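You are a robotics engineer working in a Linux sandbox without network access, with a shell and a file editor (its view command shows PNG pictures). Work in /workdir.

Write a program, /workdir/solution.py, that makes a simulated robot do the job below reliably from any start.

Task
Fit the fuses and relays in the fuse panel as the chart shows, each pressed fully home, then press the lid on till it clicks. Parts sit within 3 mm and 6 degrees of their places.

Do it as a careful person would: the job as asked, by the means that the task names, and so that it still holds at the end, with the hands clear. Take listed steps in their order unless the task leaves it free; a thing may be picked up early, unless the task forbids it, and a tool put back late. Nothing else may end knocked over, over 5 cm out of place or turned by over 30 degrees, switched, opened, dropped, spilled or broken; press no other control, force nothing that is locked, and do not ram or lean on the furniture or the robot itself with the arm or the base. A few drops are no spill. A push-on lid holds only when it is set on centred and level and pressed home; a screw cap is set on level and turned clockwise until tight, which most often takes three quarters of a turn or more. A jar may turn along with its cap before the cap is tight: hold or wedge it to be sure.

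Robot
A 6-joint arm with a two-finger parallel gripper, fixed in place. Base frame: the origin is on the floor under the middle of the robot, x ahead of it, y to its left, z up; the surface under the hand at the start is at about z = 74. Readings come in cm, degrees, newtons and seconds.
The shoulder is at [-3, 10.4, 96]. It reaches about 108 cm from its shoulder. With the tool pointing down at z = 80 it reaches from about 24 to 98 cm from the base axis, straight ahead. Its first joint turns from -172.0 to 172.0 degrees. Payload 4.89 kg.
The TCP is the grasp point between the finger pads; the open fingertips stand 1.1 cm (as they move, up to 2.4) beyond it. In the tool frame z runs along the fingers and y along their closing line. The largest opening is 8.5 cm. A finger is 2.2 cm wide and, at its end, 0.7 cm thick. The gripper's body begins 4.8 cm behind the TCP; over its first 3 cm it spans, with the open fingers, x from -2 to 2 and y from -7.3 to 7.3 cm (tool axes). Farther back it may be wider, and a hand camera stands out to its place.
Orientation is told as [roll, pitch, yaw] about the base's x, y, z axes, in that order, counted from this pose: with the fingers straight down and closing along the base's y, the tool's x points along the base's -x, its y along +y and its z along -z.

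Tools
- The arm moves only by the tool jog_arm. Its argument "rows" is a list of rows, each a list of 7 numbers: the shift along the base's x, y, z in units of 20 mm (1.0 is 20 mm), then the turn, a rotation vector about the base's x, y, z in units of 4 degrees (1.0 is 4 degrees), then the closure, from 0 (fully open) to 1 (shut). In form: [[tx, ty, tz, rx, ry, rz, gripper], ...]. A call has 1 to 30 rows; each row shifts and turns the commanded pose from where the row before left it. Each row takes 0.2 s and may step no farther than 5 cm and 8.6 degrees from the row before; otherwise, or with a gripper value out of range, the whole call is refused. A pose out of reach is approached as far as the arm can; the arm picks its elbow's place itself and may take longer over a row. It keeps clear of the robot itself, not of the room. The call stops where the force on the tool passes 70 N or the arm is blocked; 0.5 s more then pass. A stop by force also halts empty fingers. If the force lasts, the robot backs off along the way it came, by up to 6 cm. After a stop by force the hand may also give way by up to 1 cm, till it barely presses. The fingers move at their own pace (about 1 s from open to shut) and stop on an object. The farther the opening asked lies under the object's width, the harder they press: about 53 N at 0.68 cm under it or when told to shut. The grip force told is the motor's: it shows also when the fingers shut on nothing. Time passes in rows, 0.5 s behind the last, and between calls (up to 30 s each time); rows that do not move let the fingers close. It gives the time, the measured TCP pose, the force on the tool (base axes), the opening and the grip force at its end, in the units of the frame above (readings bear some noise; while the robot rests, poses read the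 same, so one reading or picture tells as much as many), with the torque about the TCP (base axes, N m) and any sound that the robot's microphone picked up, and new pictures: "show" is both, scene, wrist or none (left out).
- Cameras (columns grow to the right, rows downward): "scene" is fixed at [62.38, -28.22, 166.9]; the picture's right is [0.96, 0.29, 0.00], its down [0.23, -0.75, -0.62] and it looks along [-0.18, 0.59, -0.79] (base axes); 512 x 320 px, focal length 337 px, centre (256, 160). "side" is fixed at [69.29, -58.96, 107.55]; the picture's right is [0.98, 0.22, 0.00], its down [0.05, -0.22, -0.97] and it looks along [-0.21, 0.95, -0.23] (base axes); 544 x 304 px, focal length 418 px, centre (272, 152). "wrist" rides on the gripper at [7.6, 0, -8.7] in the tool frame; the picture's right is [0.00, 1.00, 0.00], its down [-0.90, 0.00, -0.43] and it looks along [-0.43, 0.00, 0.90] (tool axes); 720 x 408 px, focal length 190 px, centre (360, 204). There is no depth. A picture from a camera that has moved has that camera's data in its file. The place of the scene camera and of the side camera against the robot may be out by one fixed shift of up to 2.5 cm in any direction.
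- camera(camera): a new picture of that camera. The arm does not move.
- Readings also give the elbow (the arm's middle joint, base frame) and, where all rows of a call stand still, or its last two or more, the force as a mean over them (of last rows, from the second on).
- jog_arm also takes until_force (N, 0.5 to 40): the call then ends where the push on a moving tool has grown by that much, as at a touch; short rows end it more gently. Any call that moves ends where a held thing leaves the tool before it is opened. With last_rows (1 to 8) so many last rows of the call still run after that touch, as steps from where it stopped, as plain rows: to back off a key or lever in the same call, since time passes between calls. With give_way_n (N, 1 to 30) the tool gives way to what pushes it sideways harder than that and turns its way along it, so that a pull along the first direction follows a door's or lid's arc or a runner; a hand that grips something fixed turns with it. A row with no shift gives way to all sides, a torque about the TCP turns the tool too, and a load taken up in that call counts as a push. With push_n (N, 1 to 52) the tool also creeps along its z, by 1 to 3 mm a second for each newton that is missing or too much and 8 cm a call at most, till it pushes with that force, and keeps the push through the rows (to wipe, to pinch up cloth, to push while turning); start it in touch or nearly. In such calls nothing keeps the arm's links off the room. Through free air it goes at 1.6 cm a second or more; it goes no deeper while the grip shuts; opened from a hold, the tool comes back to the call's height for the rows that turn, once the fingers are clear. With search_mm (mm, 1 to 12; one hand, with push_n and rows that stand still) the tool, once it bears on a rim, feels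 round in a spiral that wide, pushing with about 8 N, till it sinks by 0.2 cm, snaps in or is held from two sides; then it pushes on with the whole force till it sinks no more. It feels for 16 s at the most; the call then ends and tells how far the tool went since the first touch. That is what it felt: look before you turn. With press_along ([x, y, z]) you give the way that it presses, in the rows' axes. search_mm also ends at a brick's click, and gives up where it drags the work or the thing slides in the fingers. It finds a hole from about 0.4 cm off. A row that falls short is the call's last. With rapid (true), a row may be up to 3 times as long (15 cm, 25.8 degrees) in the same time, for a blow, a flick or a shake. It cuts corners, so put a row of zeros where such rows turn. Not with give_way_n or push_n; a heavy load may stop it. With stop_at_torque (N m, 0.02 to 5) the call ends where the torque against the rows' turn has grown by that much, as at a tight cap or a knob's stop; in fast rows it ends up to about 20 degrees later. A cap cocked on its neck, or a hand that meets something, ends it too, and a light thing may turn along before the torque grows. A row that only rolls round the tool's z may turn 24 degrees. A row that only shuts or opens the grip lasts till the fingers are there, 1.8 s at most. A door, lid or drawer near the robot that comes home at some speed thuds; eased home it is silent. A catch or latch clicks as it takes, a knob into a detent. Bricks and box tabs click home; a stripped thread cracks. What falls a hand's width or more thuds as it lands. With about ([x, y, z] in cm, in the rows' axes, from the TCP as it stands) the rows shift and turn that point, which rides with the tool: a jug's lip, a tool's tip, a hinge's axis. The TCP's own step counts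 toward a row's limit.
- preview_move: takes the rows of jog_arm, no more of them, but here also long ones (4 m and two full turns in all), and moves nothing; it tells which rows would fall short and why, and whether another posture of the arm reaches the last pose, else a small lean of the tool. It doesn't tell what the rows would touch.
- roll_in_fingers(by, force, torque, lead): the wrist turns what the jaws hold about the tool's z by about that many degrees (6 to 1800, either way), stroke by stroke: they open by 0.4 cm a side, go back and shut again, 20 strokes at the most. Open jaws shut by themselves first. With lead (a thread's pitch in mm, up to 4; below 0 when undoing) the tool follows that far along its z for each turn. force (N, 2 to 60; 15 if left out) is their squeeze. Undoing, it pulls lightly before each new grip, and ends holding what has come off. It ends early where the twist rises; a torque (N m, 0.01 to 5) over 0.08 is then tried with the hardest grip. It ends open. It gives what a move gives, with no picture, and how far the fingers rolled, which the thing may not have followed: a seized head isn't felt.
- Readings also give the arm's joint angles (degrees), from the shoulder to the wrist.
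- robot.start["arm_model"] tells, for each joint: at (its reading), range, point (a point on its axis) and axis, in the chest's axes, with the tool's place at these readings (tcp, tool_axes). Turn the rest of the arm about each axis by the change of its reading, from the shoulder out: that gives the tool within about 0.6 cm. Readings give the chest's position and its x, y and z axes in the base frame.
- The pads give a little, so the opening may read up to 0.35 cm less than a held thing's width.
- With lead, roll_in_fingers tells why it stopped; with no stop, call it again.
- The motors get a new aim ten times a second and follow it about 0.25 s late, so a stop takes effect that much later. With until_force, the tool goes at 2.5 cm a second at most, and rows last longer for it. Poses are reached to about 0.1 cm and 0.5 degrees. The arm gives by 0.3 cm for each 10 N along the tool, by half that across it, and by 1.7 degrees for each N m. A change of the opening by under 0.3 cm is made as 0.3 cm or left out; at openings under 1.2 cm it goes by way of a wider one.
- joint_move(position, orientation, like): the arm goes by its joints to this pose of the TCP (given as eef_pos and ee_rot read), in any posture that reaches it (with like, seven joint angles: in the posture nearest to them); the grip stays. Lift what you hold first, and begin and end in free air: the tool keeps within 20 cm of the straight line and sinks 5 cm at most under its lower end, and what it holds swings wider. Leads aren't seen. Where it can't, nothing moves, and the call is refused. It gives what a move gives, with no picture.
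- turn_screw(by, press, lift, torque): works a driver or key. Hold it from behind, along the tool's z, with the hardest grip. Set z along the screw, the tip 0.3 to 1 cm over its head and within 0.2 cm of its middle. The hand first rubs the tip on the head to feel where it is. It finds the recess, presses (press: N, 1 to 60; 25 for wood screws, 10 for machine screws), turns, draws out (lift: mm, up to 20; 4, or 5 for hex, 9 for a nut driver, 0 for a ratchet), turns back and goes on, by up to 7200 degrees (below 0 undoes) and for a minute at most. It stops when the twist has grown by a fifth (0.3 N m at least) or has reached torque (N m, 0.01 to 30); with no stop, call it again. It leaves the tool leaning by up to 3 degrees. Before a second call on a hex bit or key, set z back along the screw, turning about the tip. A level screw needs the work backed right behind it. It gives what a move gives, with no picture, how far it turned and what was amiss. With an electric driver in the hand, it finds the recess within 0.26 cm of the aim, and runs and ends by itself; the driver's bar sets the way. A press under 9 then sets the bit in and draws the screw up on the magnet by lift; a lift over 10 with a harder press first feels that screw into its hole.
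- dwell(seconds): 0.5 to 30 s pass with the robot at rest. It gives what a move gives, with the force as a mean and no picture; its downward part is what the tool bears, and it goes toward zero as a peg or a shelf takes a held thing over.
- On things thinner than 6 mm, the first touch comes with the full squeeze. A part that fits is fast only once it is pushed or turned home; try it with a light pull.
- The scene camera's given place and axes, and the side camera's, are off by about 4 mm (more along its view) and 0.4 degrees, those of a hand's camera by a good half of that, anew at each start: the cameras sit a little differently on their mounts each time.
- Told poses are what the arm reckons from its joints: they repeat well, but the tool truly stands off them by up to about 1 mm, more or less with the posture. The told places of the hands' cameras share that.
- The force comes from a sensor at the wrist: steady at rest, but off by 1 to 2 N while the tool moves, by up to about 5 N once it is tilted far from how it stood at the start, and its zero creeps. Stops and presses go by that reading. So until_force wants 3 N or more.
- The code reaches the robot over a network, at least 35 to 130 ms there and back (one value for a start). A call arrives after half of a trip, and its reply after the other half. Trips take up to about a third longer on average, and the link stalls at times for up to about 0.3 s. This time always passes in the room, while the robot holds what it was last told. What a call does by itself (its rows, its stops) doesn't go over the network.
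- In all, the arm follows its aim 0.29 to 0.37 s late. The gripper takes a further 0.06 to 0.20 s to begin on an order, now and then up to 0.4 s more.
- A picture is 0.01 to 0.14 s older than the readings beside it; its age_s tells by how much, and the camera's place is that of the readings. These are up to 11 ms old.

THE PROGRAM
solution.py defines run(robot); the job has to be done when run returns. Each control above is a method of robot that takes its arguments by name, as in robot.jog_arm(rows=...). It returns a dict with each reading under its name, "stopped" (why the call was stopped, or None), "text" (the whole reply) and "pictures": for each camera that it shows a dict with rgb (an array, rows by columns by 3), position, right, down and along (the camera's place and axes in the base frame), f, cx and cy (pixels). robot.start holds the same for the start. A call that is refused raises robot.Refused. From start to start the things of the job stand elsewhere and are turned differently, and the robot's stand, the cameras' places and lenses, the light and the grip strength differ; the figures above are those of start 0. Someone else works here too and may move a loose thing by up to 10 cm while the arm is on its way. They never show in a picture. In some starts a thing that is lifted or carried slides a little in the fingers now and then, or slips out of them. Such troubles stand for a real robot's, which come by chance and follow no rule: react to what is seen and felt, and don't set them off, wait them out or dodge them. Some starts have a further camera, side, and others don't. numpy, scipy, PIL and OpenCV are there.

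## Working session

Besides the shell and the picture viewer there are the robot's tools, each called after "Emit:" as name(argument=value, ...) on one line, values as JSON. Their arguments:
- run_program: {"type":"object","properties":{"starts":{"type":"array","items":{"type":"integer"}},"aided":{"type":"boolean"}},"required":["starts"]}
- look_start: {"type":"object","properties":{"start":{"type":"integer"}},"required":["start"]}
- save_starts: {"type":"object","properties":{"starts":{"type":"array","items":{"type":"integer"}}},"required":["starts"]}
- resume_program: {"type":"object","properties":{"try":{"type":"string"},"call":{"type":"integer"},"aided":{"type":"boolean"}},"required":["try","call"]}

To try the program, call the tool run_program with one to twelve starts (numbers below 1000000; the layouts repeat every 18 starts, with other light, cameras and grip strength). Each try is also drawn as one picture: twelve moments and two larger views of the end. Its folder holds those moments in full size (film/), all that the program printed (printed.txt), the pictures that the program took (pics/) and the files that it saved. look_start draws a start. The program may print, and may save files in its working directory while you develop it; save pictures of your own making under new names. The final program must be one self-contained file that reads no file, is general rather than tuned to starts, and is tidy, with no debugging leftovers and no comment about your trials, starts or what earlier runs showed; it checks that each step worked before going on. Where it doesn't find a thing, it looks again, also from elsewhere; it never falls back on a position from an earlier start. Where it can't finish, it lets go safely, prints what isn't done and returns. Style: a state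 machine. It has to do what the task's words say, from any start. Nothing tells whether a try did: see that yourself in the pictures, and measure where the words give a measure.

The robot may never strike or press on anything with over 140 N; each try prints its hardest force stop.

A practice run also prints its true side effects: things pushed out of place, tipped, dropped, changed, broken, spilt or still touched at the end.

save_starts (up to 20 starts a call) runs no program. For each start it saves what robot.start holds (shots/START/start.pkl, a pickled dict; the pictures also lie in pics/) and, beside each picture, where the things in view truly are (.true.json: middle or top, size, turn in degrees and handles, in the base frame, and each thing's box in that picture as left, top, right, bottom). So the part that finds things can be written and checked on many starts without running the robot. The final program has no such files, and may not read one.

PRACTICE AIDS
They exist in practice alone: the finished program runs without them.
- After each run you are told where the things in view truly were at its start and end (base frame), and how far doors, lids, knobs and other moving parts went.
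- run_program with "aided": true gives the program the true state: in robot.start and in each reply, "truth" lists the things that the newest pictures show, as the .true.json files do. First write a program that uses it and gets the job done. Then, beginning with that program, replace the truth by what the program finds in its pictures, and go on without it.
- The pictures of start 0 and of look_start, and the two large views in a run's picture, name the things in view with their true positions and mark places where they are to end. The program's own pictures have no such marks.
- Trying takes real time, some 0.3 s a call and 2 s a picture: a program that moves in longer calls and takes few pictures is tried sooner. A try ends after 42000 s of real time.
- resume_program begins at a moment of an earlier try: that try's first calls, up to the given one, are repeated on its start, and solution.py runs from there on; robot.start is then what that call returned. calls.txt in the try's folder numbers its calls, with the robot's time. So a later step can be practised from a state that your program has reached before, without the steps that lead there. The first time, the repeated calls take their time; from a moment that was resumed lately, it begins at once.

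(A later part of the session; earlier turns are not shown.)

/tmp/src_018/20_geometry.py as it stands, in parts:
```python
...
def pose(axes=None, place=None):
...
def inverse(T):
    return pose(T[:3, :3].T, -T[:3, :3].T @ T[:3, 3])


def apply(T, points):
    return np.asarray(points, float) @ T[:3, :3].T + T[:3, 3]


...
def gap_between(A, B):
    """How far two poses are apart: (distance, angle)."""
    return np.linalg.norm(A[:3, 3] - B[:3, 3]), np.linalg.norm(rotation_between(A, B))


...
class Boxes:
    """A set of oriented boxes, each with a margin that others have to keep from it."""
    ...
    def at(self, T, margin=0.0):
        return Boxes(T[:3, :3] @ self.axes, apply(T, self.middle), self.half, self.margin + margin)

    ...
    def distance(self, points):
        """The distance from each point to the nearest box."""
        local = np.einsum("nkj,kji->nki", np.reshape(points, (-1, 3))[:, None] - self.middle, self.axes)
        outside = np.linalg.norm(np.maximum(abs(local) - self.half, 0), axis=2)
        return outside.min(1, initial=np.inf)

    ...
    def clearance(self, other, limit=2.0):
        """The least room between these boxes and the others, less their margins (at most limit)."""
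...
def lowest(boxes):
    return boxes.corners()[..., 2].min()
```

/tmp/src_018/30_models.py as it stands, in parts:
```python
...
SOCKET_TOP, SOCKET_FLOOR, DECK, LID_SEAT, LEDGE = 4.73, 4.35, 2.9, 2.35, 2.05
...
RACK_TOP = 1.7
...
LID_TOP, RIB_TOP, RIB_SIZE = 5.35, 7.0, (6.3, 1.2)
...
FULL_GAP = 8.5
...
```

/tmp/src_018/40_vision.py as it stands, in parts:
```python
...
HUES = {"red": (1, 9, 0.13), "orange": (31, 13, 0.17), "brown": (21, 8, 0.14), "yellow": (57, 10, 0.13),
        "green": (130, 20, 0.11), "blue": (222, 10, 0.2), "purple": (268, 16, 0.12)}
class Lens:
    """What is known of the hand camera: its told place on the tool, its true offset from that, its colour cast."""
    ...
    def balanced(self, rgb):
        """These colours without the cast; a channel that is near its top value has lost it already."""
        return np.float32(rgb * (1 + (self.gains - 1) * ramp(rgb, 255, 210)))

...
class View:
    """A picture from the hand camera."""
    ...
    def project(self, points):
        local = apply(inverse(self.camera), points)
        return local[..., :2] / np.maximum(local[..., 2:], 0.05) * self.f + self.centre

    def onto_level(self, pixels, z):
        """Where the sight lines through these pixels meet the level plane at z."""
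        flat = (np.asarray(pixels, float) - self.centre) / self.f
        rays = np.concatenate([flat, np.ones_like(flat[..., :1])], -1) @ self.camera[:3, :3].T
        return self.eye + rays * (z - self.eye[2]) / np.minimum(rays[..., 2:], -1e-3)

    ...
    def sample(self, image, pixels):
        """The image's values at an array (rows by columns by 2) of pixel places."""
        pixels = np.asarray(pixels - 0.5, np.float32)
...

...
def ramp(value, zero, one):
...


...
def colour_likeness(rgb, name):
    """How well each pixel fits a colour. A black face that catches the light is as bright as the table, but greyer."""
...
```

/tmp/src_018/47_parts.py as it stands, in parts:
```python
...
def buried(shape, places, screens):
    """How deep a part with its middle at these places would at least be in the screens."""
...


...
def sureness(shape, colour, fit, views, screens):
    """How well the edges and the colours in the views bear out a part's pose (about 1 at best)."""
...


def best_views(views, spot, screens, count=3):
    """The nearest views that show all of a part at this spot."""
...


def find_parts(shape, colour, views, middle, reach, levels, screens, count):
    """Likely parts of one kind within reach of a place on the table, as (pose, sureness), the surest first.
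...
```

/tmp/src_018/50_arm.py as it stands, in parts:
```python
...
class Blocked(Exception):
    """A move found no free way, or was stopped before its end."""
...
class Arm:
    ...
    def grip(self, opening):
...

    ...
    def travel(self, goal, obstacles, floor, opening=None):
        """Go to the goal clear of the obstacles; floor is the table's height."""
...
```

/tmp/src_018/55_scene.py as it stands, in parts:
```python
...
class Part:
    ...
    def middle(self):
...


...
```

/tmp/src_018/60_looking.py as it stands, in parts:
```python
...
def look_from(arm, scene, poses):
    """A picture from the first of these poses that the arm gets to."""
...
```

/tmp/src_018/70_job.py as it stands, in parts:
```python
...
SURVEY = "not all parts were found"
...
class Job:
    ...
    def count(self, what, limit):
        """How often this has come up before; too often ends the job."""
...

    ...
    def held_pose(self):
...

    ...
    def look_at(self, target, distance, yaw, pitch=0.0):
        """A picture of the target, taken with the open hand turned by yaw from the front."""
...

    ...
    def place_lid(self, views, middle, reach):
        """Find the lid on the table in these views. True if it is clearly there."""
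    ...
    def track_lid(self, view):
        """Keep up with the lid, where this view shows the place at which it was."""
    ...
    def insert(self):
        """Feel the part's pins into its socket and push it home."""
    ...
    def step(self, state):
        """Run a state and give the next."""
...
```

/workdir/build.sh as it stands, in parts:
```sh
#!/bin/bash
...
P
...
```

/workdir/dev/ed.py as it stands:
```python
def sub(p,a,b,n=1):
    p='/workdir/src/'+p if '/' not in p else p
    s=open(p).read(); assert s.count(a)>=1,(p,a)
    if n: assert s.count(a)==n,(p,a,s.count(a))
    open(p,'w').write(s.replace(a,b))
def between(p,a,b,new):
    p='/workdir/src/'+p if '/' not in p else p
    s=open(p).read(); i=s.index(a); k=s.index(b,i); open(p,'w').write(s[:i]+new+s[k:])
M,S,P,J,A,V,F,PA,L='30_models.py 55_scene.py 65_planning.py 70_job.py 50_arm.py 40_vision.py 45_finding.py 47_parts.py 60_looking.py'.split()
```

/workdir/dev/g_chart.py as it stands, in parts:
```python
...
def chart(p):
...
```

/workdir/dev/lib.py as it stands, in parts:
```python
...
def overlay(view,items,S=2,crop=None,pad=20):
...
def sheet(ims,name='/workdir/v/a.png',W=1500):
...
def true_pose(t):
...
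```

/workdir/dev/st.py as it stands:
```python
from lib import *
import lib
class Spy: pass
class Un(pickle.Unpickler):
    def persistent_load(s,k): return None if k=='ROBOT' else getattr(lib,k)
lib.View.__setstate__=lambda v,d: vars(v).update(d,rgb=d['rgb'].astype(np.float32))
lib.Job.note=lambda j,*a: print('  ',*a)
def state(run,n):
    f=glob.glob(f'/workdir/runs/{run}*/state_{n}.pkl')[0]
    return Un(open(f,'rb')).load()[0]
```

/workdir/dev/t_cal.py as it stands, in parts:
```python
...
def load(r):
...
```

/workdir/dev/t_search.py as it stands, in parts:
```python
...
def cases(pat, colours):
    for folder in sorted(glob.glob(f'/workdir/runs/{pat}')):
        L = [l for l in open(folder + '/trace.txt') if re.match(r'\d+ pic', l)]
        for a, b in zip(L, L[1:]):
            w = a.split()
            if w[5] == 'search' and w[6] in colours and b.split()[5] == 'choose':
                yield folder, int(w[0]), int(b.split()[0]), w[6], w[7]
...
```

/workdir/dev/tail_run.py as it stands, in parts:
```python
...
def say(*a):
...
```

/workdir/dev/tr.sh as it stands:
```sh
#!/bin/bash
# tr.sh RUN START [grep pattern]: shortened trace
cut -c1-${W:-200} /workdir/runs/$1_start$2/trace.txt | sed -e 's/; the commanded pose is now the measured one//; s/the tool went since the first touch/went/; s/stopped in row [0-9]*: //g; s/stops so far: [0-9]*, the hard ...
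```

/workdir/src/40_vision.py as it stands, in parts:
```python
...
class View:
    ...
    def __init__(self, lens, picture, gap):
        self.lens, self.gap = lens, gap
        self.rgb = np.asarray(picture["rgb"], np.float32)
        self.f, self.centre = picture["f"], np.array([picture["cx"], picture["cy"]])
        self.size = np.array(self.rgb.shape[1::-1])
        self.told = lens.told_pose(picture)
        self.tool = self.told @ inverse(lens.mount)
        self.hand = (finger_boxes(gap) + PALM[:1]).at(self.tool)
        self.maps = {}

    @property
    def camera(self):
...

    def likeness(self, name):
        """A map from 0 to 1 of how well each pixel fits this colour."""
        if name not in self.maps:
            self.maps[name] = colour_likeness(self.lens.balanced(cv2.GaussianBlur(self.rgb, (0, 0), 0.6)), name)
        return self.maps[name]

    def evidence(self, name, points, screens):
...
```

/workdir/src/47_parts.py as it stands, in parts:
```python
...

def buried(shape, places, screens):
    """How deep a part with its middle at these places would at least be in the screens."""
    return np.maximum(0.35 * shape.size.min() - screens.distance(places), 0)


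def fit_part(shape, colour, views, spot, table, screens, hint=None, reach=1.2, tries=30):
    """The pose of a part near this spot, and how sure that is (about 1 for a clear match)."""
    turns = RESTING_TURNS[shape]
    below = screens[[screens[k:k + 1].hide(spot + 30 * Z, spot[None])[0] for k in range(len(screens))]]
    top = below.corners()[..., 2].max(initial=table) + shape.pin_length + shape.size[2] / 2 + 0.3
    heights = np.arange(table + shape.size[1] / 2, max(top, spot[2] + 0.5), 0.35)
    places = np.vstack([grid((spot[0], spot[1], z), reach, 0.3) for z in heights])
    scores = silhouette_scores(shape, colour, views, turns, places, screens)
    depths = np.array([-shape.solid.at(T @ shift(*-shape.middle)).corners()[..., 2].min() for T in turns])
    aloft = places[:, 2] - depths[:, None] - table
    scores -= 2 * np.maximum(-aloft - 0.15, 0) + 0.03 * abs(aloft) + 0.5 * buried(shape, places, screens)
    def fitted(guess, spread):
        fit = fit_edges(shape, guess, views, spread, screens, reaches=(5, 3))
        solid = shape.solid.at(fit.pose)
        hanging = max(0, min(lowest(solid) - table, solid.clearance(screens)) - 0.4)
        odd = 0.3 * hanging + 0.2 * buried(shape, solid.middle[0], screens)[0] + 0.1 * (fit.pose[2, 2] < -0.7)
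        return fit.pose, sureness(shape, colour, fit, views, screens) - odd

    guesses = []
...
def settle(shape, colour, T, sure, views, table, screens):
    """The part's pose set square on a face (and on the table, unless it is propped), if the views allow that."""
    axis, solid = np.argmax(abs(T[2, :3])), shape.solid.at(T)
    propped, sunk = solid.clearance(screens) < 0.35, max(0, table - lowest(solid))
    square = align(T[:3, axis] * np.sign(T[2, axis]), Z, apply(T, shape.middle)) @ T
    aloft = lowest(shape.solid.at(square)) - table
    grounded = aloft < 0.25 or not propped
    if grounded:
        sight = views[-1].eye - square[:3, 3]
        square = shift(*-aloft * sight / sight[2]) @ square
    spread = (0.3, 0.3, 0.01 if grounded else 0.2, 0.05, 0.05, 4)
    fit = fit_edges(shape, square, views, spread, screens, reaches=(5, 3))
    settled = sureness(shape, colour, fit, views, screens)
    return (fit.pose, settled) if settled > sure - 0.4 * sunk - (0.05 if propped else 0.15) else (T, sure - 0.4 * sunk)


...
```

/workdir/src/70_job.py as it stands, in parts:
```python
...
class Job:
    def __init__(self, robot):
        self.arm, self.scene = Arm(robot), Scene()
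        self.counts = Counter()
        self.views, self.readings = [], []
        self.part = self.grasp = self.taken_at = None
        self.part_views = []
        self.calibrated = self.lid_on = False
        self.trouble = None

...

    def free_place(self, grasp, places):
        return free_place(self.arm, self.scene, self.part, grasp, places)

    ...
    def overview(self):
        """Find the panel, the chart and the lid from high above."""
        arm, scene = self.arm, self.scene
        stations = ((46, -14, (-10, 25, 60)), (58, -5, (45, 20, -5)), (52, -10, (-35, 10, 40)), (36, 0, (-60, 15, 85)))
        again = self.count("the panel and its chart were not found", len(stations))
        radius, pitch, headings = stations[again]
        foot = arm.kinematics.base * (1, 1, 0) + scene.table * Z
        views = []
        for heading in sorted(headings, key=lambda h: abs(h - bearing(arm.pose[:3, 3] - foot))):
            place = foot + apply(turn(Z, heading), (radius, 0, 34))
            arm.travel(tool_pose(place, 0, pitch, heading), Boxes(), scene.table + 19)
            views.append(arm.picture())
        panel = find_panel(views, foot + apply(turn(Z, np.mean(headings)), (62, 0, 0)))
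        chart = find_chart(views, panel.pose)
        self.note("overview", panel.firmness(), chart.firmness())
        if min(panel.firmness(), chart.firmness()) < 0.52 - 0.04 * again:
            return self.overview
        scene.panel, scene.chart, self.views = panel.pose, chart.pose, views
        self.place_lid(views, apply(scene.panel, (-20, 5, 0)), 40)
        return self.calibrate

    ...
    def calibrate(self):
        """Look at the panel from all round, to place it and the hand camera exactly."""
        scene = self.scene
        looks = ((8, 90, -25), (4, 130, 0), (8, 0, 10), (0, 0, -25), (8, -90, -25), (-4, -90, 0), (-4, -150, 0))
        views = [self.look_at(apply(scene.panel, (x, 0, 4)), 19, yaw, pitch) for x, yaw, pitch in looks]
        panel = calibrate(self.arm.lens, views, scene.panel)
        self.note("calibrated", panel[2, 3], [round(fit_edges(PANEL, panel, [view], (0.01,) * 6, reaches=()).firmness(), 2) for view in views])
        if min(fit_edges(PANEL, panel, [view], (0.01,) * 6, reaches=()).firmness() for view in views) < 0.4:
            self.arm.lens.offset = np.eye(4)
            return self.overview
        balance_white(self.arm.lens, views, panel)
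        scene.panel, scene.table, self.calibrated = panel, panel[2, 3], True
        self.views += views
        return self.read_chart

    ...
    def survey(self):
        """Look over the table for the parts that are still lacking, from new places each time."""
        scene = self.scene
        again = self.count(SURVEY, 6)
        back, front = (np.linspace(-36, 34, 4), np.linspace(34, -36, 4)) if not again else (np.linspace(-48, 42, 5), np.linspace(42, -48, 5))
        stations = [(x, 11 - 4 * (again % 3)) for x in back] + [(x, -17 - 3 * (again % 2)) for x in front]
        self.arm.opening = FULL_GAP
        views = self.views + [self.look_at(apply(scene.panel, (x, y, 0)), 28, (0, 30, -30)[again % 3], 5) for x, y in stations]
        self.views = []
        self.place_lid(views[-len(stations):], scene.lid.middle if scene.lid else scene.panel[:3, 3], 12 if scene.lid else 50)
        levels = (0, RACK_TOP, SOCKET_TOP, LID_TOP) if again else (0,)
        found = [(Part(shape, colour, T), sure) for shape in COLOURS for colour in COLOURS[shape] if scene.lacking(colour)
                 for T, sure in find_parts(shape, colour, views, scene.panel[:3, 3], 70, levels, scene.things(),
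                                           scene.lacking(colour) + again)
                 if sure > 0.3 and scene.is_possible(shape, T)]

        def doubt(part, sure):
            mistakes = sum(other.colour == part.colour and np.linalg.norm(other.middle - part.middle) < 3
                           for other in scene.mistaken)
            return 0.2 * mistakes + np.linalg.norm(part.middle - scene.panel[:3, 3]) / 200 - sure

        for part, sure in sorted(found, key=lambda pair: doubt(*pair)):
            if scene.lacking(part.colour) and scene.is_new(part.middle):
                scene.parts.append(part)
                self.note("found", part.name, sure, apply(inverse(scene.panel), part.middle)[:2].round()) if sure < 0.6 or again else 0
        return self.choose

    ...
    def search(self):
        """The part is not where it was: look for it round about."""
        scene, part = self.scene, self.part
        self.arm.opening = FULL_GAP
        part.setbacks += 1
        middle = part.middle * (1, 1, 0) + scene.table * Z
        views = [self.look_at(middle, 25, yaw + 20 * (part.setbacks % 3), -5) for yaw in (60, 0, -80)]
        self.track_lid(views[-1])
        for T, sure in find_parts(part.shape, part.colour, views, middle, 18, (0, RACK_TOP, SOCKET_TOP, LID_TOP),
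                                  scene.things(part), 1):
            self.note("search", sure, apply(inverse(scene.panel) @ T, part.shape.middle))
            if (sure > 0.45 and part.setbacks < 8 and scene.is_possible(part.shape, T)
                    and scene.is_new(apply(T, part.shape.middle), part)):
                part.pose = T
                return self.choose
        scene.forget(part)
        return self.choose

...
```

```bash
cd /workdir/dev; export OMP_NUM_THREADS=1; for c in black white fuse; do python3 t_close.py $c | tail -6; done; python3 - <<'E'
from ed import *
between(PA,'def buried(','def fit_part','''def buried(shape, places, screens):
    """How deep a part with its middle at these places would at least be in the screens."""
    return np.maximum(0.35 * shape.size.min() - screens.distance(places), 0)


def oddness(shape, T, table, screens):
    """What speaks against a part's pose: it hangs in the air, lies inside other things or is upside down."""
    solid = shape.solid.at(T)
    hanging = min(lowest(solid) - table, solid.clearance(screens))
    filling = np.array(list(itertools.product(np.arange(-3, 4) / 7, repeat=3))) * shape.size + shape.middle
    overlap = shape.size.prod() * np.mean(screens.distance(apply(T, filling)) == 0)
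    return 0.3 * max(hanging - 0.4, 0) + 0.06 * max(overlap - 3, 0) + 0.1 * (T[2, 2] < -0.7)


''')
sub(PA,'''        solid = shape.solid.at(fit.pose)
        hanging = max(0, min(lowest(solid) - table, solid.clearance(screens)) - 0.4)
        odd = 0.3 * hanging + 0.2 * buried(shape, solid.middle[0], screens)[0] + 0.1 * (fit.pose[2, 2] < -0.7)
        return fit.pose, sureness(shape, colour, fit, views, screens) - odd
''','''        return fit.pose, sureness(shape, colour, fit, views, screens) - oddness(shape, fit.pose, table, screens)
''')
sub(PA,'''    settled = sureness(shape, colour, fit, views, screens)
''','''    settled = sureness(shape, colour, fit, views, screens) - oddness(shape, fit.pose, table, screens)
''')
sub(V,'''        self.maps = {}

''','''        self.maps, self.changed = {}, np.float32(1)

''')
sub(V,'''    def likeness(self, name):
        """A map from 0 to 1 of how well each pixel fits this colour."""
        if name not in self.maps:
            self.maps[name] = colour_likeness(self.lens.balanced(cv2.GaussianBlur(self.rgb, (0, 0), 0.6)), name)
        return self.maps[name]
''','''    def compare_with(self, earlier, table):
        """From now on count only the pixels that differ from an earlier picture from the same place."""
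        pixels = np.stack(np.meshgrid(*map(np.arange, self.size)), -1) + 0.5
        then = earlier.sample(earlier.rgb, earlier.project(self.onto_level(pixels, table)))
        then, now = (cv2.GaussianBlur(rgb, (0, 0), 0.8) for rgb in (then, self.rgb))
        then *= np.median((now + 1) / (then + 1))
        change = np.maximum(now - cv2.dilate(then, None), cv2.erode(then, None) - now).max(2)
        self.changed = np.float32(ramp(cv2.morphologyEx(change, cv2.MORPH_CLOSE, np.ones((5, 5), np.uint8)), 2, 8))

    def likeness(self, name):
        """A map from 0 to 1 of how well each pixel fits this colour."""
        if name not in self.maps:
            rgb = self.lens.balanced(cv2.GaussianBlur(self.rgb, (0, 0), 0.6))
            self.maps[name] = colour_likeness(rgb, name) * self.changed
        return self.maps[name]
''')
sub(J,'''        self.views, self.readings = [], []
''','''        self.first_views, self.readings = [], []
''')
sub(J,'''    def free_place(self, grasp, places):''','''    def look_again(self, earlier):
        """An earlier picture taken once more, to show what has come there since."""
        view = look_from(self.arm, self.scene, [earlier.tool])
        view.compare_with(earlier, self.scene.table)
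        return view

    def free_place(self, grasp, places):''')
sub(J,"scene.panel, scene.chart, self.views = panel.pose, chart.pose, views","scene.panel, scene.chart, self.first_views = panel.pose, chart.pose, views")
sub(J,"        self.views += views\n","        self.first_views += views\n")
between(J,'        back, front = (np.linspace','        levels = (0','''        self.arm.opening = FULL_GAP
        if again % 2:
            views = [self.look_again(view) for view in self.first_views]
        else:
            row = np.linspace(-48, 42, 5) if again else np.linspace(-36, 34, 4)
            stations = [(x, 11 - 2 * again) for x in row] + [(x, -17 - again) for x in row[::-1]]
            views = [self.look_at(apply(scene.panel, (x, y, 0)), 28, (0, -30, 30)[again % 3], 5) for x, y in stations]
            self.place_lid(views, scene.lid.middle if scene.lid else scene.panel[:3, 3], 12 if scene.lid else 50)
        if not again:
            self.first_views = views = self.first_views + views
''')
sub(J,'''        views = [self.look_at(middle, 25, yaw + 20 * (part.setbacks % 3), -5) for yaw in (60, 0, -80)]
        self.track_lid(views[-1])
        for T, sure in find_parts(part.shape, part.colour, views, middle, 18, (0, RACK_TOP, SOCKET_TOP, LID_TOP),''','''        if part.moves and part.colour not in HUES:
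            views = [self.look_again(view) for view in best_views(self.first_views, part.middle, Boxes(), 5)]
        else:
            views = [self.look_at(middle, 25, yaw + 20 * (part.setbacks % 3), -5) for yaw in (60, 0, -80)]
        self.track_lid(views[-1])
        for T, sure in find_parts(part.shape, part.colour, views, middle, 22, (0, RACK_TOP, SOCKET_TOP, LID_TOP),''')
E
for c in black white fuse; do python3 t_close.py $c | tail -6; done
```

```text
014_start15 black relay [ 0.86  0.69 71.63  0.  ]
89 sure [0.69 0.88 0.93 0.98] err [0.09 0.17 0.86]
/013_start2 white relay [ 0.26  0.84 27.66 34.  ]
84 sure [0.78 0.81 0.85 0.89] err [0.09 0.15 0.26]
015_start21 yellow fuse [0.47 0.66 0.   0.  ]
015_start31 blue fuse [0.3  0.49 0.   0.  ]
016_start24 blue fuse [ 0.26  0.94 90.   90.  ]
016_start32 green fuse [ 1.3   0.31 13.89 90.  ]
016_start62 green fuse [0.49 0.61 0.   0.  ]
231 sure [0.31 0.67 0.77 0.91] err [0.11 0.18 1.3 ]
014_start15 black relay [ 0.86  0.69 71.63  0.  ]
89 sure [0.69 0.88 0.93 0.98] err [0.09 0.17 0.86]
/013_start2 white relay [ 0.26  0.84 27.66 34.  ]
84 sure [0.71 0.8  0.85 0.89] err [0.09 0.15 0.26]
015_start21 yellow fuse [0.47 0.66 0.   0.  ]
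015_start31 blue fuse [0.3  0.49 0.   0.  ]
016_start24 blue fuse [ 0.26  0.94 90.   90.  ]
016_start32 green fuse [  2.16   0.32 107.16  90.  ]
016_start62 green fuse [0.49 0.61 0.   0.  ]
231 sure [0.32 0.67 0.77 0.91] err [0.11 0.18 2.16]
```

```bash
cd /workdir/dev; python3 - <<'E'
from ed import *
between(J,'    def look_again(','    def free_place(','''    def look_again(self, earlier_views):
        """Earlier pictures taken once more, to show what has come there since."""
        views = []
        for earlier in earlier_views:
            with suppress(Blocked):
                views.append(look_from(self.arm, self.scene, [earlier.tool]))
                views[-1].compare_with(earlier, self.scene.table)
        if not views:
            raise Blocked("no place to look from")
        return views

''')
sub(J,"views = [self.look_again(view) for view in self.first_views]","views = self.look_again(self.first_views)")
sub(J,"views = [self.look_again(view) for view in best_views(self.first_views, part.middle, Boxes(), 5)]","views = self.look_again(best_views(self.first_views, part.middle, Boxes(), 5))")
sub(J,"again = self.count(SURVEY, 6)","again = self.count(SURVEY, 8)")
E
cat > chaos.py <<'E'
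def STOP(job, robot): return robot.clock > 4200
DONE = Counter(); DICE = []
def STEP(job, state):
    if not DICE: DICE.append(np.random.default_rng(int(abs(job.arm.lens.mount.sum() + job.arm.pose.sum()) * 1e4) + 1))
    dice = DICE[0]
    if state.__name__ in ('insert', 'stand') and job.part.colour in ('black', 'white') and DONE[job.part.colour] < (5 if job.part.colour == 'black' else 2):
            DONE[job.part.colour] += 1
            x, y = [(dice.uniform(-38, -18), dice.uniform(-8, -1)), (dice.uniform(19, 31), dice.uniform(-7, 7)), (dice.uniform(-13, 13), dice.uniform(-7, 8)), (dice.uniform(-10, 10), dice.uniform(-5, 6)), (dice.uniform(-10, 10), dice.uniform(-5, 6))][dice.integers(5)]
            T = job.held_pose.copy(); T[:3, 3] = apply(job.scene.panel, (x, y, 9.5))
            try:
                job.travel(T @ job.grasp.tool)
            except Blocked:
                return state
            say('   CHAOS drop', job.part.name, round(x, 1), round(y, 1))
            job.arm.grip(job.grasp.width + 2)
            return job.step(job.dropped)
    return job.step(state)
E
cd ..; ./build.sh dev/tail_log.py dev/tail_run.py dev/chaos.py; df -h . | tail -1
```

```text
2347 solution.py
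/dev/vda        252G   16G   66G  20% /
```

Emit:
run_program(starts=[53,54,55,56,57,58], aided=true)

```text
start 53: the program ran to its end; ended at 2630 s after 1067 calls; force stops 0; side effects: none; picture: runs/019_start53/film.png
truly, at the start (base frame, cm): black relay middle [12.4, 44.0, 75.4], turned 114.0 degrees; brown relay middle [40.1, 26.3, 75.4], turned -88.0 degrees; purple relay middle [12.7, 61.4, 75.4], turned 178.0 degrees; white relay middle [28.2, 37.6, 75.4], turned -156.0 degrees; orange fuse middle [81.4, 16.8, 74.4], turned 67.0 degrees; green fuse middle [63.1, 36.7, 74.4], turned -115.0 degrees; blue fuse middle [57.9, 4.7, 74.4], turned -172.0 degrees; yellow fuse middle [77.1, 19.8, 74.9], turned 47.0 degrees; red fuse middle [58.1, 44.3, 74.4], turned 42.0 degrees; green fuse middle [48.6, 13.9, 74.4], turned 65.0 degrees; yellow fuse middle [58.8, 21.9, 74.4], turned -155.0 degrees; red fuse middle [69.5, 32.8, 74.4], turned 8.0 degrees; yellow fuse middle [65.6, 7.4, 74.8], turned 58.0 degrees; orange fuse middle [72.5, 3.8, 74.4], turned -75.0 degrees; green fuse middle [41.4, 16.5, 74.4], turned 23.0 degrees; blue fuse middle [52.2, 19.1, 74.4], turned -18.0 degrees
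truly, at the end (base frame, cm): black relay middle [46.3, 44.4, 79.1], turned -45.0 degrees; brown relay middle [50.1, 40.5, 79.1], turned -45.0 degrees; purple relay middle [54.0, 36.7, 79.1], turned -45.0 degrees; white relay middle [57.8, 32.9, 79.1], turned -45.0 degrees; orange fuse middle [47.5, 31.5, 78.9], turned 135.0 degrees; green fuse middle [50.1, 29.0, 78.9], turned -45.0 degrees; blue fuse middle [47.5, 36.6, 78.9], turned -45.0 degrees; yellow fuse middle [45.0, 34.1, 78.9], turned 135.0 degrees; red fuse middle [42.4, 36.6, 78.9], turned -45.0 degrees; green fuse middle [45.0, 39.2, 78.9], turned -45.0 degrees; yellow fuse middle [39.9, 39.2, 78.9], turned 135.0 degrees; red fuse middle [52.6, 31.5, 78.9], turned 135.0 degrees; yellow fuse middle [50.0, 34.1, 78.9], turned -45.0 degrees; orange fuse middle [42.4, 41.7, 78.9], turned -45.0 degrees; green fuse middle [55.2, 29.0, 78.9], turned 135.0 degrees; blue fuse middle [52.6, 26.4, 78.9], turned 135.0 degrees
All fuses and relays are in their sockets and the lid is on.
calls 1067 pics 260 wall 2218 cpu 274

start 54: the program ran to its end; ended at 3704 s after 1388 calls; force stops 0; side effects: none; picture: runs/019_start54/film.png
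truly, at the start (base frame, cm): black relay middle [17.3, 53.8, 75.4], turned 133.0 degrees; brown relay middle [35.3, 46.4, 75.7], turned -135.0 degrees; purple relay middle [26.9, 41.4, 75.4], turned 84.0 degrees; white relay middle [20.1, 70.4, 75.4], turned 176.0 degrees; orange fuse middle [54.1, 53.8, 74.4], turned 18.0 degrees; green fuse middle [80.8, 25.1, 74.7], turned 104.0 degrees; blue fuse middle [41.7, 16.0, 74.4], turned 151.0 degrees; yellow fuse middle [51.4, 17.0, 74.4], turned -61.0 degrees; red fuse middle [88.2, 26.2, 74.4], turned 39.0 degrees; green fuse middle [43.4, 35.6, 74.4], turned 18.0 degrees; yellow fuse middle [77.8, 30.9, 74.4], turned -134.0 degrees; red fuse middle [63.8, 29.1, 74.8], turned 45.0 degrees; yellow fuse middle [71.2, 32.5, 74.5], turned -132.0 degrees; orange fuse middle [66.4, 13.2, 74.7], turned 9.0 degrees; green fuse middle [79.2, 12.6, 74.4], turned -103.0 degrees; blue fuse middle [80.2, 9.6, 74.4], turned 77.0 degrees
truly, at the end (base frame, cm): black relay middle [50.8, 39.7, 80.3], turned 86.0 degrees; brown relay middle [53.7, 44.1, 79.2], turned -45.0 degrees; purple relay middle [57.5, 40.2, 79.2], turned -45.0 degrees; white relay middle [61.3, 36.4, 79.1], turned -45.0 degrees; orange fuse middle [51.1, 35.1, 78.9], turned 135.0 degrees; green fuse middle [48.5, 42.7, 78.9], turned 135.0 degrees; blue fuse middle [56.2, 30.0, 78.9], turned 135.0 degrees; yellow fuse middle [53.6, 37.6, 78.9], turned -45.0 degrees; red fuse middle [56.2, 35.1, 78.9], turned 135.0 degrees; green fuse middle [53.6, 32.5, 78.9], turned 135.0 degrees; yellow fuse middle [48.5, 37.6, 78.9], turned -45.0 degrees; red fuse middle [45.9, 40.2, 78.9], turned -45.0 degrees; yellow fuse middle [43.4, 42.7, 78.9], turned 135.0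 degrees; orange fuse middle [46.0, 45.3, 78.9], turned 135.0 degrees; green fuse middle [58.7, 32.5, 78.9], turned 135.0 degrees; blue fuse middle [64.4, 20.9, 76.2], turned 135.0 degrees
Not finished: some parts could not be fitted. The lid is not on. Not fitted: blue fuse, black relay.
calls 1388 pics 367 wall 3265 cpu 632

start 55: the program ran to its end; ended at 4206 s after 1702 calls; force stops 0; side effects: none; picture: runs/019_start55/film.png
truly, at the start (base frame, cm): black relay middle [52.8, 47.2, 75.4], turned -5.0 degrees; brown relay middle [35.4, 21.7, 75.4], turned -78.0 degrees; purple relay middle [25.5, 55.7, 75.7], turned 105.0 degrees; white relay middle [30.5, 29.6, 75.4], turned 134.0 degrees; orange fuse middle [81.0, 22.5, 74.4], turned -148.0 degrees; green fuse middle [60.3, -3.3, 74.4], turned -16.0 degrees; blue fuse middle [78.4, 19.3, 74.8], turned -137.0 degrees; yellow fuse middle [87.8, 18.4, 74.4], turned 126.0 degrees; red fuse middle [67.5, -2.0, 74.4], turned -81.0 degrees; green fuse middle [84.0, 5.2, 74.4], turned -46.0 degrees; yellow fuse middle [66.5, 16.9, 74.7], turned 31.0 degrees; red fuse middle [42.7, 25.8, 74.4], turned 168.0 degrees; yellow fuse middle [74.8, 28.8, 74.4], turned -131.0 degrees; orange fuse middle [51.6, 5.3, 74.4], turned 38.0 degrees; green fuse middle [55.7, 14.0, 74.4], turned -85.0 degrees; blue fuse middle [46.6, 18.2, 74.4], turned 44.0 degrees
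truly, at the end (base frame, cm): black relay middle [58.3, 20.8, 80.2], turned 86.0 degrees; brown relay middle [57.2, 33.4, 79.2], turned -45.0 degrees; purple relay middle [61.0, 29.7, 79.2], turned -45.0 degrees; white relay middle [58.9, 47.1, 75.4], turned 101.0 degrees; orange fuse middle [54.6, 24.5, 78.9], turned 135.0 degrees; green fuse middle [62.2, 21.9, 78.9], turned -45.0 degrees; blue fuse middle [70.7, 7.7, 76.2], turned 135.0 degrees; yellow fuse middle [57.1, 27.0, 78.9], turned 135.0 degrees; red fuse middle [70.4, 12.7, 76.2], turned 135.0 degrees; green fuse middle [75.7, 7.5, 76.2], turned -45.0 degrees; yellow fuse middle [47.0, 32.1, 78.9], turned 135.0 degrees; red fuse middle [49.5, 29.6, 78.9], turned -45.0 degrees; yellow fuse middle [52.1, 27.0, 78.9], turned 135.0 degrees; orange fuse middle [49.5, 34.7, 78.9], turned 135.0 degrees; green fuse middle [52.1, 32.1, 78.9], turned 135.0 degrees; blue fuse middle [54.6, 29.5, 78.9], turned -45.0 degrees
calls 1702 pics 370 wall 3563 cpu 426

start 56: the program ran to its end; ended at 4216 s after 1662 calls; force stops 0; side effects: none; picture: runs/019_start56/film.png
truly, at the start (base frame, cm): black relay middle [60.1, 59.9, 75.4], turned 33.0 degrees; brown relay middle [27.4, 46.9, 75.4], turned -61.0 degrees; purple relay middle [46.0, 30.0, 75.4], turned 176.0 degrees; white relay middle [43.5, 51.9, 76.1], turned -9.0 degrees; orange fuse middle [77.0, 40.1, 74.4], turned 120.0 degrees; green fuse middle [71.9, 46.5, 74.4], turned 126.0 degrees; blue fuse middle [91.7, 28.7, 74.4], turned 75.0 degrees; yellow fuse middle [64.0, 16.0, 74.4], turned 106.0 degrees; red fuse middle [62.3, 53.1, 74.4], turned 53.0 degrees; green fuse middle [60.2, 10.9, 74.4], turned -145.0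 degrees; yellow fuse middle [45.3, 22.2, 74.4], turned 118.0 degrees; red fuse middle [55.7, 26.0, 74.4], turned 56.0 degrees; yellow fuse middle [75.5, 8.2, 74.4], turned 125.0 degrees; orange fuse middle [88.5, 16.6, 74.4], turned 158.0 degrees; green fuse middle [84.8, 32.8, 74.4], turned -136.0 degrees; blue fuse middle [73.6, 14.9, 74.7], turned -15.0 degrees
truly, at the end (base frame, cm): black relay middle [58.9, 42.0, 79.8], turned 45.0 degrees; brown relay middle [57.2, 47.6, 79.2], turned -45.0 degrees; purple relay middle [23.4, 55.2, 75.9], turned 73.0 degrees; white relay middle [64.9, 39.9, 79.2], turned -45.0 degrees; orange fuse middle [54.6, 38.6, 78.9], turned -45.0 degrees; green fuse middle [57.2, 36.1, 78.9], turned -45.0 degrees; blue fuse middle [54.6, 43.7, 78.9], turned -45.0 degrees; yellow fuse middle [47.0, 46.2, 78.9], turned -45.0 degrees; green fuse middle [73.3, 19.2, 76.2], turned 133.0 degrees; yellow fuse middle [52.1, 41.1, 78.9], turned -45.0 degrees; red fuse middle [68.0, 24.6, 76.2], turned -45.0 degrees; yellow fuse middle [73.0, 24.3, 76.2], turned -45.0 degrees; orange fuse middle [49.5, 48.8, 78.9], turned -45.0 degrees; green fuse middle [52.0, 46.3, 78.9], turned -45.0 degrees; blue fuse middle [59.7, 33.5, 78.9], turned -45.0 degrees; fuse panel lid middle [44.0, 81.5, 77.7], turned 64.0 degrees
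calls 1662 pics 370 wall 3695 cpu 483

start 57: the program ran to its end; ended at 2834 s after 1098 calls; force stops 2, the hardest at 72 N; side effects: none; picture: runs/019_start57/film.png
truly, at the start (base frame, cm): black relay middle [73.3, 45.8, 75.4], turned -53.0 degrees; brown relay middle [40.8, 44.3, 75.4], turned -31.0 degrees; purple relay middle [41.7, 28.1, 75.4], turned 87.0 degrees; white relay middle [47.1, 21.1, 75.4], turned 32.0 degrees; orange fuse middle [91.7, 21.5, 74.8], turned 104.0 degrees; green fuse middle [62.9, 16.2, 74.4], turned 63.0 degrees; blue fuse middle [85.2, -1.8, 74.4], turned 140.0 degrees; yellow fuse middle [76.3, 18.0, 74.4], turned 176.0 degrees; red fuse middle [101.3, 22.2, 74.4], turned -154.0 degrees; green fuse middle [81.1, 39.1, 74.4], turned 15.0 degrees; yellow fuse middle [95.7, 13.4, 74.4], turned 44.0 degrees; red fuse middle [71.8, 8.8, 74.4], turned 177.0 degrees; yellow fuse middle [50.4, 28.0, 74.4], turned -134.0 degrees; orange fuse middle [87.7, 32.5, 74.4], turned -112.0 degrees; green fuse middle [59.4, 20.3, 74.4], turned 50.0 degrees; blue fuse middle [76.1, 11.6, 74.9], turned -48.0 degrees
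truly, at the end (base frame, cm): black relay middle [64.0, 40.8, 79.2], turned -46.0 degrees; brown relay middle [67.8, 36.9, 79.2], turned -45.0 degrees; purple relay middle [71.6, 33.2, 79.1], turned -45.0 degrees; white relay middle [75.5, 29.4, 79.2], turned -45.0 degrees; orange fuse middle [60.1, 38.2, 78.9], turned -45.0 degrees; green fuse middle [72.8, 25.5, 78.9], turned -45.0 degrees; blue fuse middle [65.2, 33.1, 78.9], turned -45.0 degrees; yellow fuse middle [57.6, 35.6, 78.9], turned -45.0 degrees; red fuse middle [70.3, 28.0, 78.9], turned -45.0 degrees; green fuse middle [67.8, 25.4, 78.9], turned -45.0 degrees; yellow fuse middle [67.7, 30.6, 78.9], turned -45.0 degrees; red fuse middle [60.1, 33.1, 78.9], turned -45.0 degrees; yellow fuse middle [62.6, 30.6, 78.9], turned -45.0 degrees; orange fuse middle [65.2, 28.0, 78.9], turned -45.0 degrees; green fuse middle [62.7, 35.6, 78.9], turned -45.0 degrees; blue fuse middle [70.3, 22.9, 78.9], turned -45.0 degrees
All fuses and relays are in their sockets and the lid is on.
calls 1098 pics 262 wall 2410 cpu 243

start 58: the program ran to its end; ended at 3325 s after 1296 calls; force stops 1, the hardest at 70 N; side effects: none; picture: runs/019_start58/film.png
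truly, at the start (base frame, cm): black relay middle [42.1, 34.1, 75.4], turned -140.0 degrees; brown relay middle [36.3, 30.0, 75.4], turned -53.0 degrees; purple relay middle [26.4, 41.7, 75.4], turned -129.0 degrees; white relay middle [19.8, 57.0, 75.4], turned 41.0 degrees; orange fuse middle [64.1, 15.9, 74.9], turned -87.0 degrees; green fuse middle [44.6, 25.0, 74.4], turned -54.0 degrees; blue fuse middle [60.3, 4.6, 74.4], turned -153.0 degrees; yellow fuse middle [61.4, 47.9, 74.4], turned 50.0 degrees; red fuse middle [52.8, 25.1, 74.4], turned 53.0 degrees; green fuse middle [47.0, 30.8, 74.4], turned -82.0 degrees; yellow fuse middle [80.1, 26.1, 74.7], turned 3.0 degrees; red fuse middle [68.6, 41.5, 74.4], turned -63.0 degrees; yellow fuse middle [91.1, 30.4, 74.4], turned 80.0 degrees; orange fuse middle [49.2, 9.1, 74.4], turned 24.0 degrees; green fuse middle [72.1, 36.0, 74.4], turned -30.0 degrees; blue fuse middle [83.7, 11.3, 74.4], turned 116.0 degrees
truly, at the end (base frame, cm): black relay middle [49.9, 47.9, 79.2], turned -45.0 degrees; brown relay middle [53.7, 44.1, 79.2], turned -44.0 degrees; purple relay middle [57.5, 40.2, 79.2], turned -45.0 degrees; white relay middle [61.3, 36.4, 79.1], turned -45.0 degrees; orange fuse middle [51.1, 35.1, 78.9], turned 135.0 degrees; green fuse middle [58.7, 32.5, 78.9], turned -45.0 degrees; blue fuse middle [56.1, 30.0, 78.9], turned -45.0 degrees; yellow fuse middle [43.4, 42.7, 78.9], turned -45.0 degrees; red fuse middle [46.0, 40.2, 78.9], turned -45.0 degrees; green fuse middle [48.5, 42.7, 78.9], turned -45.0 degrees; red fuse middle [56.2, 35.1, 78.9], turned -45.0 degrees; orange fuse middle [45.9, 45.3, 78.9], turned 135.0 degrees; blue fuse middle [51.0, 40.2, 78.8], turned 135.0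 degrees; fuse panel lid middle [53.0, 39.6, 79.9], turned -45.0 degrees; chart middle [73.8, 57.9, 87.3], turned -49.0 degrees
All fuses and relays are in their sockets and the lid is on.
calls 1296 pics 331 wall 2892 cpu 367
```

```bash
cd /workdir; python3 dev/sum.py 019; for s in 54 55 56; do echo == $s; W=90 dev/tr.sh 019 $s | awk '/CHAOS/{print;next} /^[0-9]+ pic/{p=($0 ~ /black/); if(p&&!/choose/) printf "\n%s %s s%s:", $1,$6,$10; n=0; next} p&&/refit|search|grasp|found|blocked|drag/{ if(++n<3) printf "%s;", substr($0,1,46)}' | cut -c1-130 | head -70; done
```

```text
019_start53 read_chart:2 survey:1 inspect:55 take:54 lay:12 stand:23 insert:16 confirm:16 search:8 drag:1 check_panel:1 find_lid:1 set_lid:1 {'white relay': (2, 6), 'black relay': (7, 11)}
019_start54 read_chart:2 survey:3 inspect:81 take:70 lay:9 stand:34 insert:14 confirm:14 search:14 {'blue fuse': (0, 18), 'white relay': (2, 6), 'black relay': (12, 4)}
019_start55 read_chart:2 survey:1 inspect:92 take:91 lay:11 stand:69 insert:11 confirm:11 search:10 !stopped in row 13: the:1 dropped:5 !the place is not free:1 !stopped in row 4: the:1 !stopped in row 11: the:1 !stopped in row 27: the:1 {'black relay': (3, 5), 'blue fuse': (1, 18), 'brown relay': (2, 4), 'red fuse': (0, 18), 'green fuse': (1, 18)}
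019_start56 read_chart:2 survey:3 inspect:86 take:82 lay:8 stand:57 insert:20 confirm:11 search:7 {'red fuse': (0, 18), 'purple relay': (3, 4), 'green fuse': (0, 18), 'yellow fuse': (4, 5), 'black relay': (3, 0), 'white relay': (4, 6)}
019_start57 read_chart:2 survey:1 inspect:56 take:54 drag:3 lay:11 stand:23 insert:16 confirm:16 search:8 pressed:1 check_panel:1 find_lid:1 set_lid:1 {'black relay': (6, 11)}
019_start58 read_chart:2 survey:3 inspect:62 take:59 lay:11 stand:26 insert:22 confirm:17 search:10 pressed:1 drag:1 check_panel:1 find_lid:1 set_lid:1 {'purple relay': (3, 6), 'yellow fuse': (3, 5), 'black relay': (8, 5), 'white relay': (4, 5)}
== 54

551 inspect s0: refit 2 0.8 0.88 [-34.75 -15.3 1.39] [1. -0.0;
555 take s0: refit 3 0.82 0.98 [-34.74 -15.3 1.38] [1. -0.; grasp stand 0 4.0 1.04 40.0;
562 stand s0: CHAOS drop black relay -2.2 -0.8

565 search s0: search 0.46 [-1.73 -1.32 6.03];
576 inspect s1: refit 2 0.45 0.46 [-2.49 -0.14 5.74] [-0.67 0;
580 search s1: search 0.57 [-1.67 -1.66 5.59];
591 inspect s2: refit 2 0.47 0.47 [-1.89 -0.45 5.81] [-0.31 0;
595 search s2: search 0.49 [-2.12 -1.74 6.02]; CHAOS drop white relay -9.2 -1.2
 CHAOS drop white relay 7.8 1.3

1131 inspect s3: refit 2 0.48 0.48 [-2.21 -0.39 6.55] [-0.43 0;
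1135 search s3: search 0.57 [-1.69 -2.09 6.43];
1146 inspect s4: refit 2 0.46 0.37 [-1.63 -0.75 6.39] [-0.72 0;
1150 search s4: search 0.48 [-2.16 -1.63 6.15];
1160 inspect s5: refit 2 0.49 0.5 [-2.51 -0.46 5.8 ] [-0.58 0.;
1164 search s5: search 0.58 [-1.34 -1.87 6.19];
1175 inspect s6: refit 2 0.46 0.36 [-2.06 -1.03 6.83] [-0.67 0;
1179 search s6: search 0.53 [-1.89 -1.59 5.89];
1190 inspect s7: refit 2 0.44 0.49 [-1.3 -0.34 6.27] [0.03 1. ;
1194 search s7: search 0.59 [-1.99 -1.66 6.1 ]; search 0.49 [-2.14 -1.75 5.95];
1205 survey s8: found black relay 0.54 [-2. -1.];
1241 inspect s0: refit 2 0.54 0.5 [-2.15 -0.43 6.58] [0.27 -0.;
1245 search s0: search 0.58 [-28.48 4.54 2.53];
1251 inspect s1: refit 2 0.12 0.35 [-28.68 4.33 2.85] [0.98 -0;
1255 search s1: search 0.61 [-12.09 -3.09 3.57];
1261 inspect s2: refit 2 0.49 0.36 [-10.62 -3.39 4.25] [0.04 -;
1265 search s2: search 0.58 [-11.01 3.37 3.8 ];
1271 survey s3: found black relay 0.58 [11. 6.];
1291 inspect s0: refit 2 0.56 0.74 [11.13 4.49 3.88] [-0. 0. 1;
1295 take s0: refit 3 0.37 -0.1 [11.13 4.49 3.88] [-0. 0. 1;
1297 inspect s1: refit 2 0.59 0.67 [11.18 4.14 3.65] [-0.06 0.;
1301 take s1: refit 3 0.36 -0.04 [11.16 4.23 3.55] [-0.07 0;
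1303 inspect s2: refit 2 0.64 0.71 [11.36 3.86 4. ] [-0. 0. 1.;
1307 take s2: refit 3 0.54 0.34 [11.36 3.86 3.99] [-0. 0. 1; grasp stand 0 4.0 1.59 10.0;
1315 inspect s3: refit 2 0.58 0.75 [11.2 4.08 4.06] [-0. 0. 1.;
1319 take s3: refit 3 0.4 -0.08 [11.2 4.07 4.06] [-0. 0. 1.;
1321 inspect s4: refit 2 0.54 0.67 [11.25 3.92 3.98] [-0. 0. 1;
1325 take s4: refit 3 0.4 0.01 [11.2 4.55 3.74] [-0.11 -0.5;
1327 inspect s5: refit 2 0.64 0.72 [11.39 3.81 4.07] [-0. 0. 1;
1331 take s5: refit 3 0.54 0.36 [11.38 3.81 4.07] [-0. 0. 1; grasp stand 0 4.0 1.59 10.0;
1339 inspect s6: refit 2 0.55 0.68 [11.18 3.54 4.05] [-0. 0. 1;
1343 take s6: refit 3 0.47 0.56 [11.45 4.38 3.79] [-0.13 -0;
1345 inspect s7: refit 2 0.55 0.67 [11.21 3.9 3.91] [-0. 0. 1.;
1349 take s7: refit 3 0.37 -0.03 [11.21 3.89 3.92] [-0. 0. ;
1351 inspect s8: refit 2 0.6 0.67 [11.3 4.03 3.72] [-0. 0. 1.];
1355 take s8: refit 3 0.6 0.61 [11.35 4.06 3.68] [0. -0.02 ; grasp insert 0 4.0 1.62 1.32;
1363 inspect s9: refit 2 0.53 0.68 [11.24 3.07 4.09] [1. 0.02 ;
1367 take s9: refit 3 0.4 0.28 [11.18 3.06 4.13] [1. 0.01 0;
1369 inspect s10: refit 2 0.55 0.55 [11.18 3.19 3.69] [-0.97 -0;
1373 take s10: refit 3 0.31 -0.07 [11.29 3.36 3.92] [-0.04 -;
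1375 inspect s11: refit 2 0.62 0.68 [11.35 3.79 3.94] [-0. 0. 1;
1379 take s11: refit 3 0.53 0.36 [11.37 3.78 3.96] [-0. 0. 1; grasp stand 1 4.0 1.59 10.0;
1387 finish s12:
== 55

92 inspect s0: refit 2 0.93 0.98 [-15.95 9.82 1.41] [-0.77 -;
96 take s0: refit 3 0.95 1.0 [-15.97 9.81 1.41] [-0.77 -0; grasp lay 0 4.0 1.75 0.01;
103 lay s0:
110 inspect s0: refit 2 0.95 0.98 [-31.97 -14.99 1.38] [0.84 ;
114 take s0: refit 3 0.94 1.06 [-31.95 -14.98 1.37] [0.84 ; grasp stand 0 4.0 1.06 40.0;
121 stand s0: CHAOS drop black relay 28.4 2.3

124 search s0: search 0.85 [20.16 -15.85 1.38];
134 inspect s1: refit 2 0.88 0.9 [20.16 -15.82 1.38] [-0.98 0;
138 take s1: refit 3 0.85 0.95 [20.15 -15.81 1.37] [-0.98 ; grasp stand 0 4.0 1.09 50.0;
146 stand s1: CHAOS drop black relay -21.1 -5.2

149 search s1: search 0.75 [-20.8 7.04 1.4 ];
159 inspect s2: refit 2 0.83 0.95 [-20.84 7.13 1.31] [0. 0. -;
163 take s2: refit 3 0.83 0.97 [-20.84 7.12 1.3 ] [-0. 0. ; grasp lay 1 4.0 1.62 30.0;
170 lay s2:
177 inspect s2: refit 2 1.02 1.0 [-32.01 -14.97 1.38] [0.84 -;
181 take s2: refit 3 1.0 1.06 [-31.99 -14.97 1.37] [0.84 -; grasp stand 1 4.0 1.06 40.01;
188 stand s2: CHAOS drop black relay 6.4 -4.2

191 search s2: search 0.82 [7.49 -4.83 6.13]; CHAOS drop white relay -20.3 -1.1
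 CHAOS drop white relay -0.3 3.3

1698 inspect s3: refit 2 0.9 0.89 [7.52 -4.84 6.12] [0.84 -0.5;
== 56
 CHAOS drop white relay 9.6 -2.2

494 inspect s0: refit 2 0.98 0.97 [-9.49 13.73 1.39] [-0.21 -;
498 take s0: refit 3 0.98 0.99 [-9.48 13.72 1.39] [-0.21 -; grasp lay 0 4.0 1.81 0.01;
505 lay s0:
512 inspect s0: refit 2 0.91 0.95 [-31.98 -14.94 1.39] [0.45 ;
516 take s0: refit 3 0.93 1.0 [-31.97 -14.93 1.39] [0.45 -; grasp stand 0 4.0 1.16 50.01;
523 stand s0: CHAOS drop black relay -0.7 0.7

526 search s0: search 0.42 [0.65 0.69 4.64]; search 0.42 [0.49 0.74 4.07];
1478 inspect s0: refit 2 0.47 0.49 [-0.89 0.7 4.1 ] [-0. 0. 1.;
1482 search s0: search 0.61 [0.93 3.12 5.18]; search 0.6 [0.58 3.03 5.45];
1488 inspect s1: refit 2 0.59 0.58 [0.37 3.07 4.95] [-0. 0. 1.;
1492 search s1: search 0.67 [18.82 -6.46 2.87];
1498 inspect s2: refit 2 0.16 0.28 [19.94 -7.02 1.54] [0.08 -0;
1502 search s2: search 0.76 [10.79 1.73 4.2 ];
1508 survey s3: found black relay 0.67 [7. 5.];
1528 inspect s0: refit 2 0.66 0.65 [6.14 4.19 5.78] [-0.57 -0.;
1532 take s0: refit 3 0.68 0.66 [5.42 4.41 5.19] [0.13 -0.3; refit 3 0.63 0.63 [5.61 4.85 4.15] [-0.99 0.0;
1539 inspect s1: refit 2 0.51 0.62 [5.67 4.63 4.21] [-1. 0.02 ;
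1543 take s1: refit 3 0.5 0.53 [5.63 4.52 4.14] [-1. -0.02 ; grasp stand 0 3.3 -1.02 50.0;
1549 inspect s2: refit 2 0.43 0.66 [5.08 4.75 3.84] [-0.98 0.1;
1553 search s2: search 0.45 [-15.33 -2.69 2.53]; search 0.44 [2.16 2.28 5.81]; CHAOS drop white relay 24.2 1.3
```

```bash
cd /workdir/dev; cat > t_blk.py <<'E'
from st import *
import re
class Run:
    def __init__(s, name):
        s.folder = f'/workdir/runs/{name}'; d = s.d = pickle.load(open(f'{s.folder}/log.pkl', 'rb'))
        s.lens = Lens(d['start']); s.lens.offset, s.lens.gains = d['res']['offset'], d['res']['gains']
        files = sorted(glob.glob(f'{s.folder}/pics/*_wrist.png'), key=lambda f: int(os.path.basename(f).split('_')[0])); s.files = files[len(files) - len(d['log']):]
        s.nfirst = [e['tag'] for e in d['log']].index('inspect'); s.first = None
        s.lines = [l.split() for l in open(s.folder + '/trace.txt') if re.match(r'\d+ pic', l)]
        s.states = sorted(int(f.split('_')[-1][:-4]) for f in glob.glob(s.folder + '/state_*.pkl'))
    def view(s, k):
        e = s.d['log'][k]; v = View(s.lens, dict(e['cam'], rgb=np.array(Image.open(s.files[k]))), e['gap']); v.tag, v.truth, v.n = e['tag'], e['truth'], e['n']; return v
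    def views(s, n0, n1, compare=True):
        s.first = s.first or [s.view(k) for k in range(s.nfirst)]
        vs = [s.view(k) for k, e in enumerate(s.d['log']) if n0 < e['n'] <= n1]
        for v in vs:
            v.earlier = min(s.first, key=lambda o: sum(gap_between(o.tool, v.tool)))
            if compare and sum(gap_between(v.earlier.tool, v.tool)) < 1.5: v.compare_with(v.earlier, s.d['res']['panel'][2, 3])
            else: v.earlier = None
        return vs
    def job(s, n):
        return Un(open(f'{s.folder}/state_{min(k for k in s.states if k >= n)}.pkl', 'rb')).load()[0]
    def spans(s, state, colours):
        for a, b in zip(s.lines, s.lines[1:]):
            if a[5] == state and a[6:7] and a[6] in colours: yield int(a[0]), int(b[0]), a[6]
def truth_of(vs, name): 
    return next((t for v in vs for t in (v.truth or []) if t['name'].startswith(name)), None)
def grey(v, m):
    w = View.__new__(View); vars(w).update(vars(v)); w.rgb = np.dstack([np.float32(m * 255 * np.ones(v.rgb.shape[:2]))] * 3); return w
E
cat > /tmp/b1.py <<'E'
import sys; sys.path.insert(0,'/workdir/dev')
from t_blk import *
ims=[]
for name,n0,n1,n2 in (('019_start54',565,576,580),('019_start56',526,537,537)):
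    R=Run(name); vs=R.views(n0,n2); t=truth_of(vs,'black'); sh,T=true_pose(t); c=np.array(t['centre']); print(t, apply(inverse(R.d['res']['panel']),c))
    for v in vs[:3]+vs[5:]:
        if v.earlier: ims+=[overlay(v.earlier,[],2,c,45),overlay(v,[],2,c,45),overlay(grey(v,v.changed),[],2,c,45),overlay(grey(v,v.likeness('black')),[],2,c,45)]
        else: ims+=[overlay(v,[],2,c,45),overlay(grey(v,v.likeness('black')),[],2,c,45)]
sheet(ims,W=1460)
E
python3 /tmp/b1.py
```

```text
{'name': 'black relay', 'centre': [50.8, 39.7, 80.3], 'size': [2.8, 2.8, 3.8], 'yaw': 86.0, 'tilt': 47, 'foot_top_z': [78.0, 82.6]} [-1.66 -1.48  6.29]
{'name': 'black relay', 'centre': [58.2, 42.7, 79.8], 'size': [2.8, 2.8, 3.8], 'yaw': 45.0, 'tilt': 90, 'foot_top_z': [77.8, 81.7]} [1.46 0.82 5.78]
```

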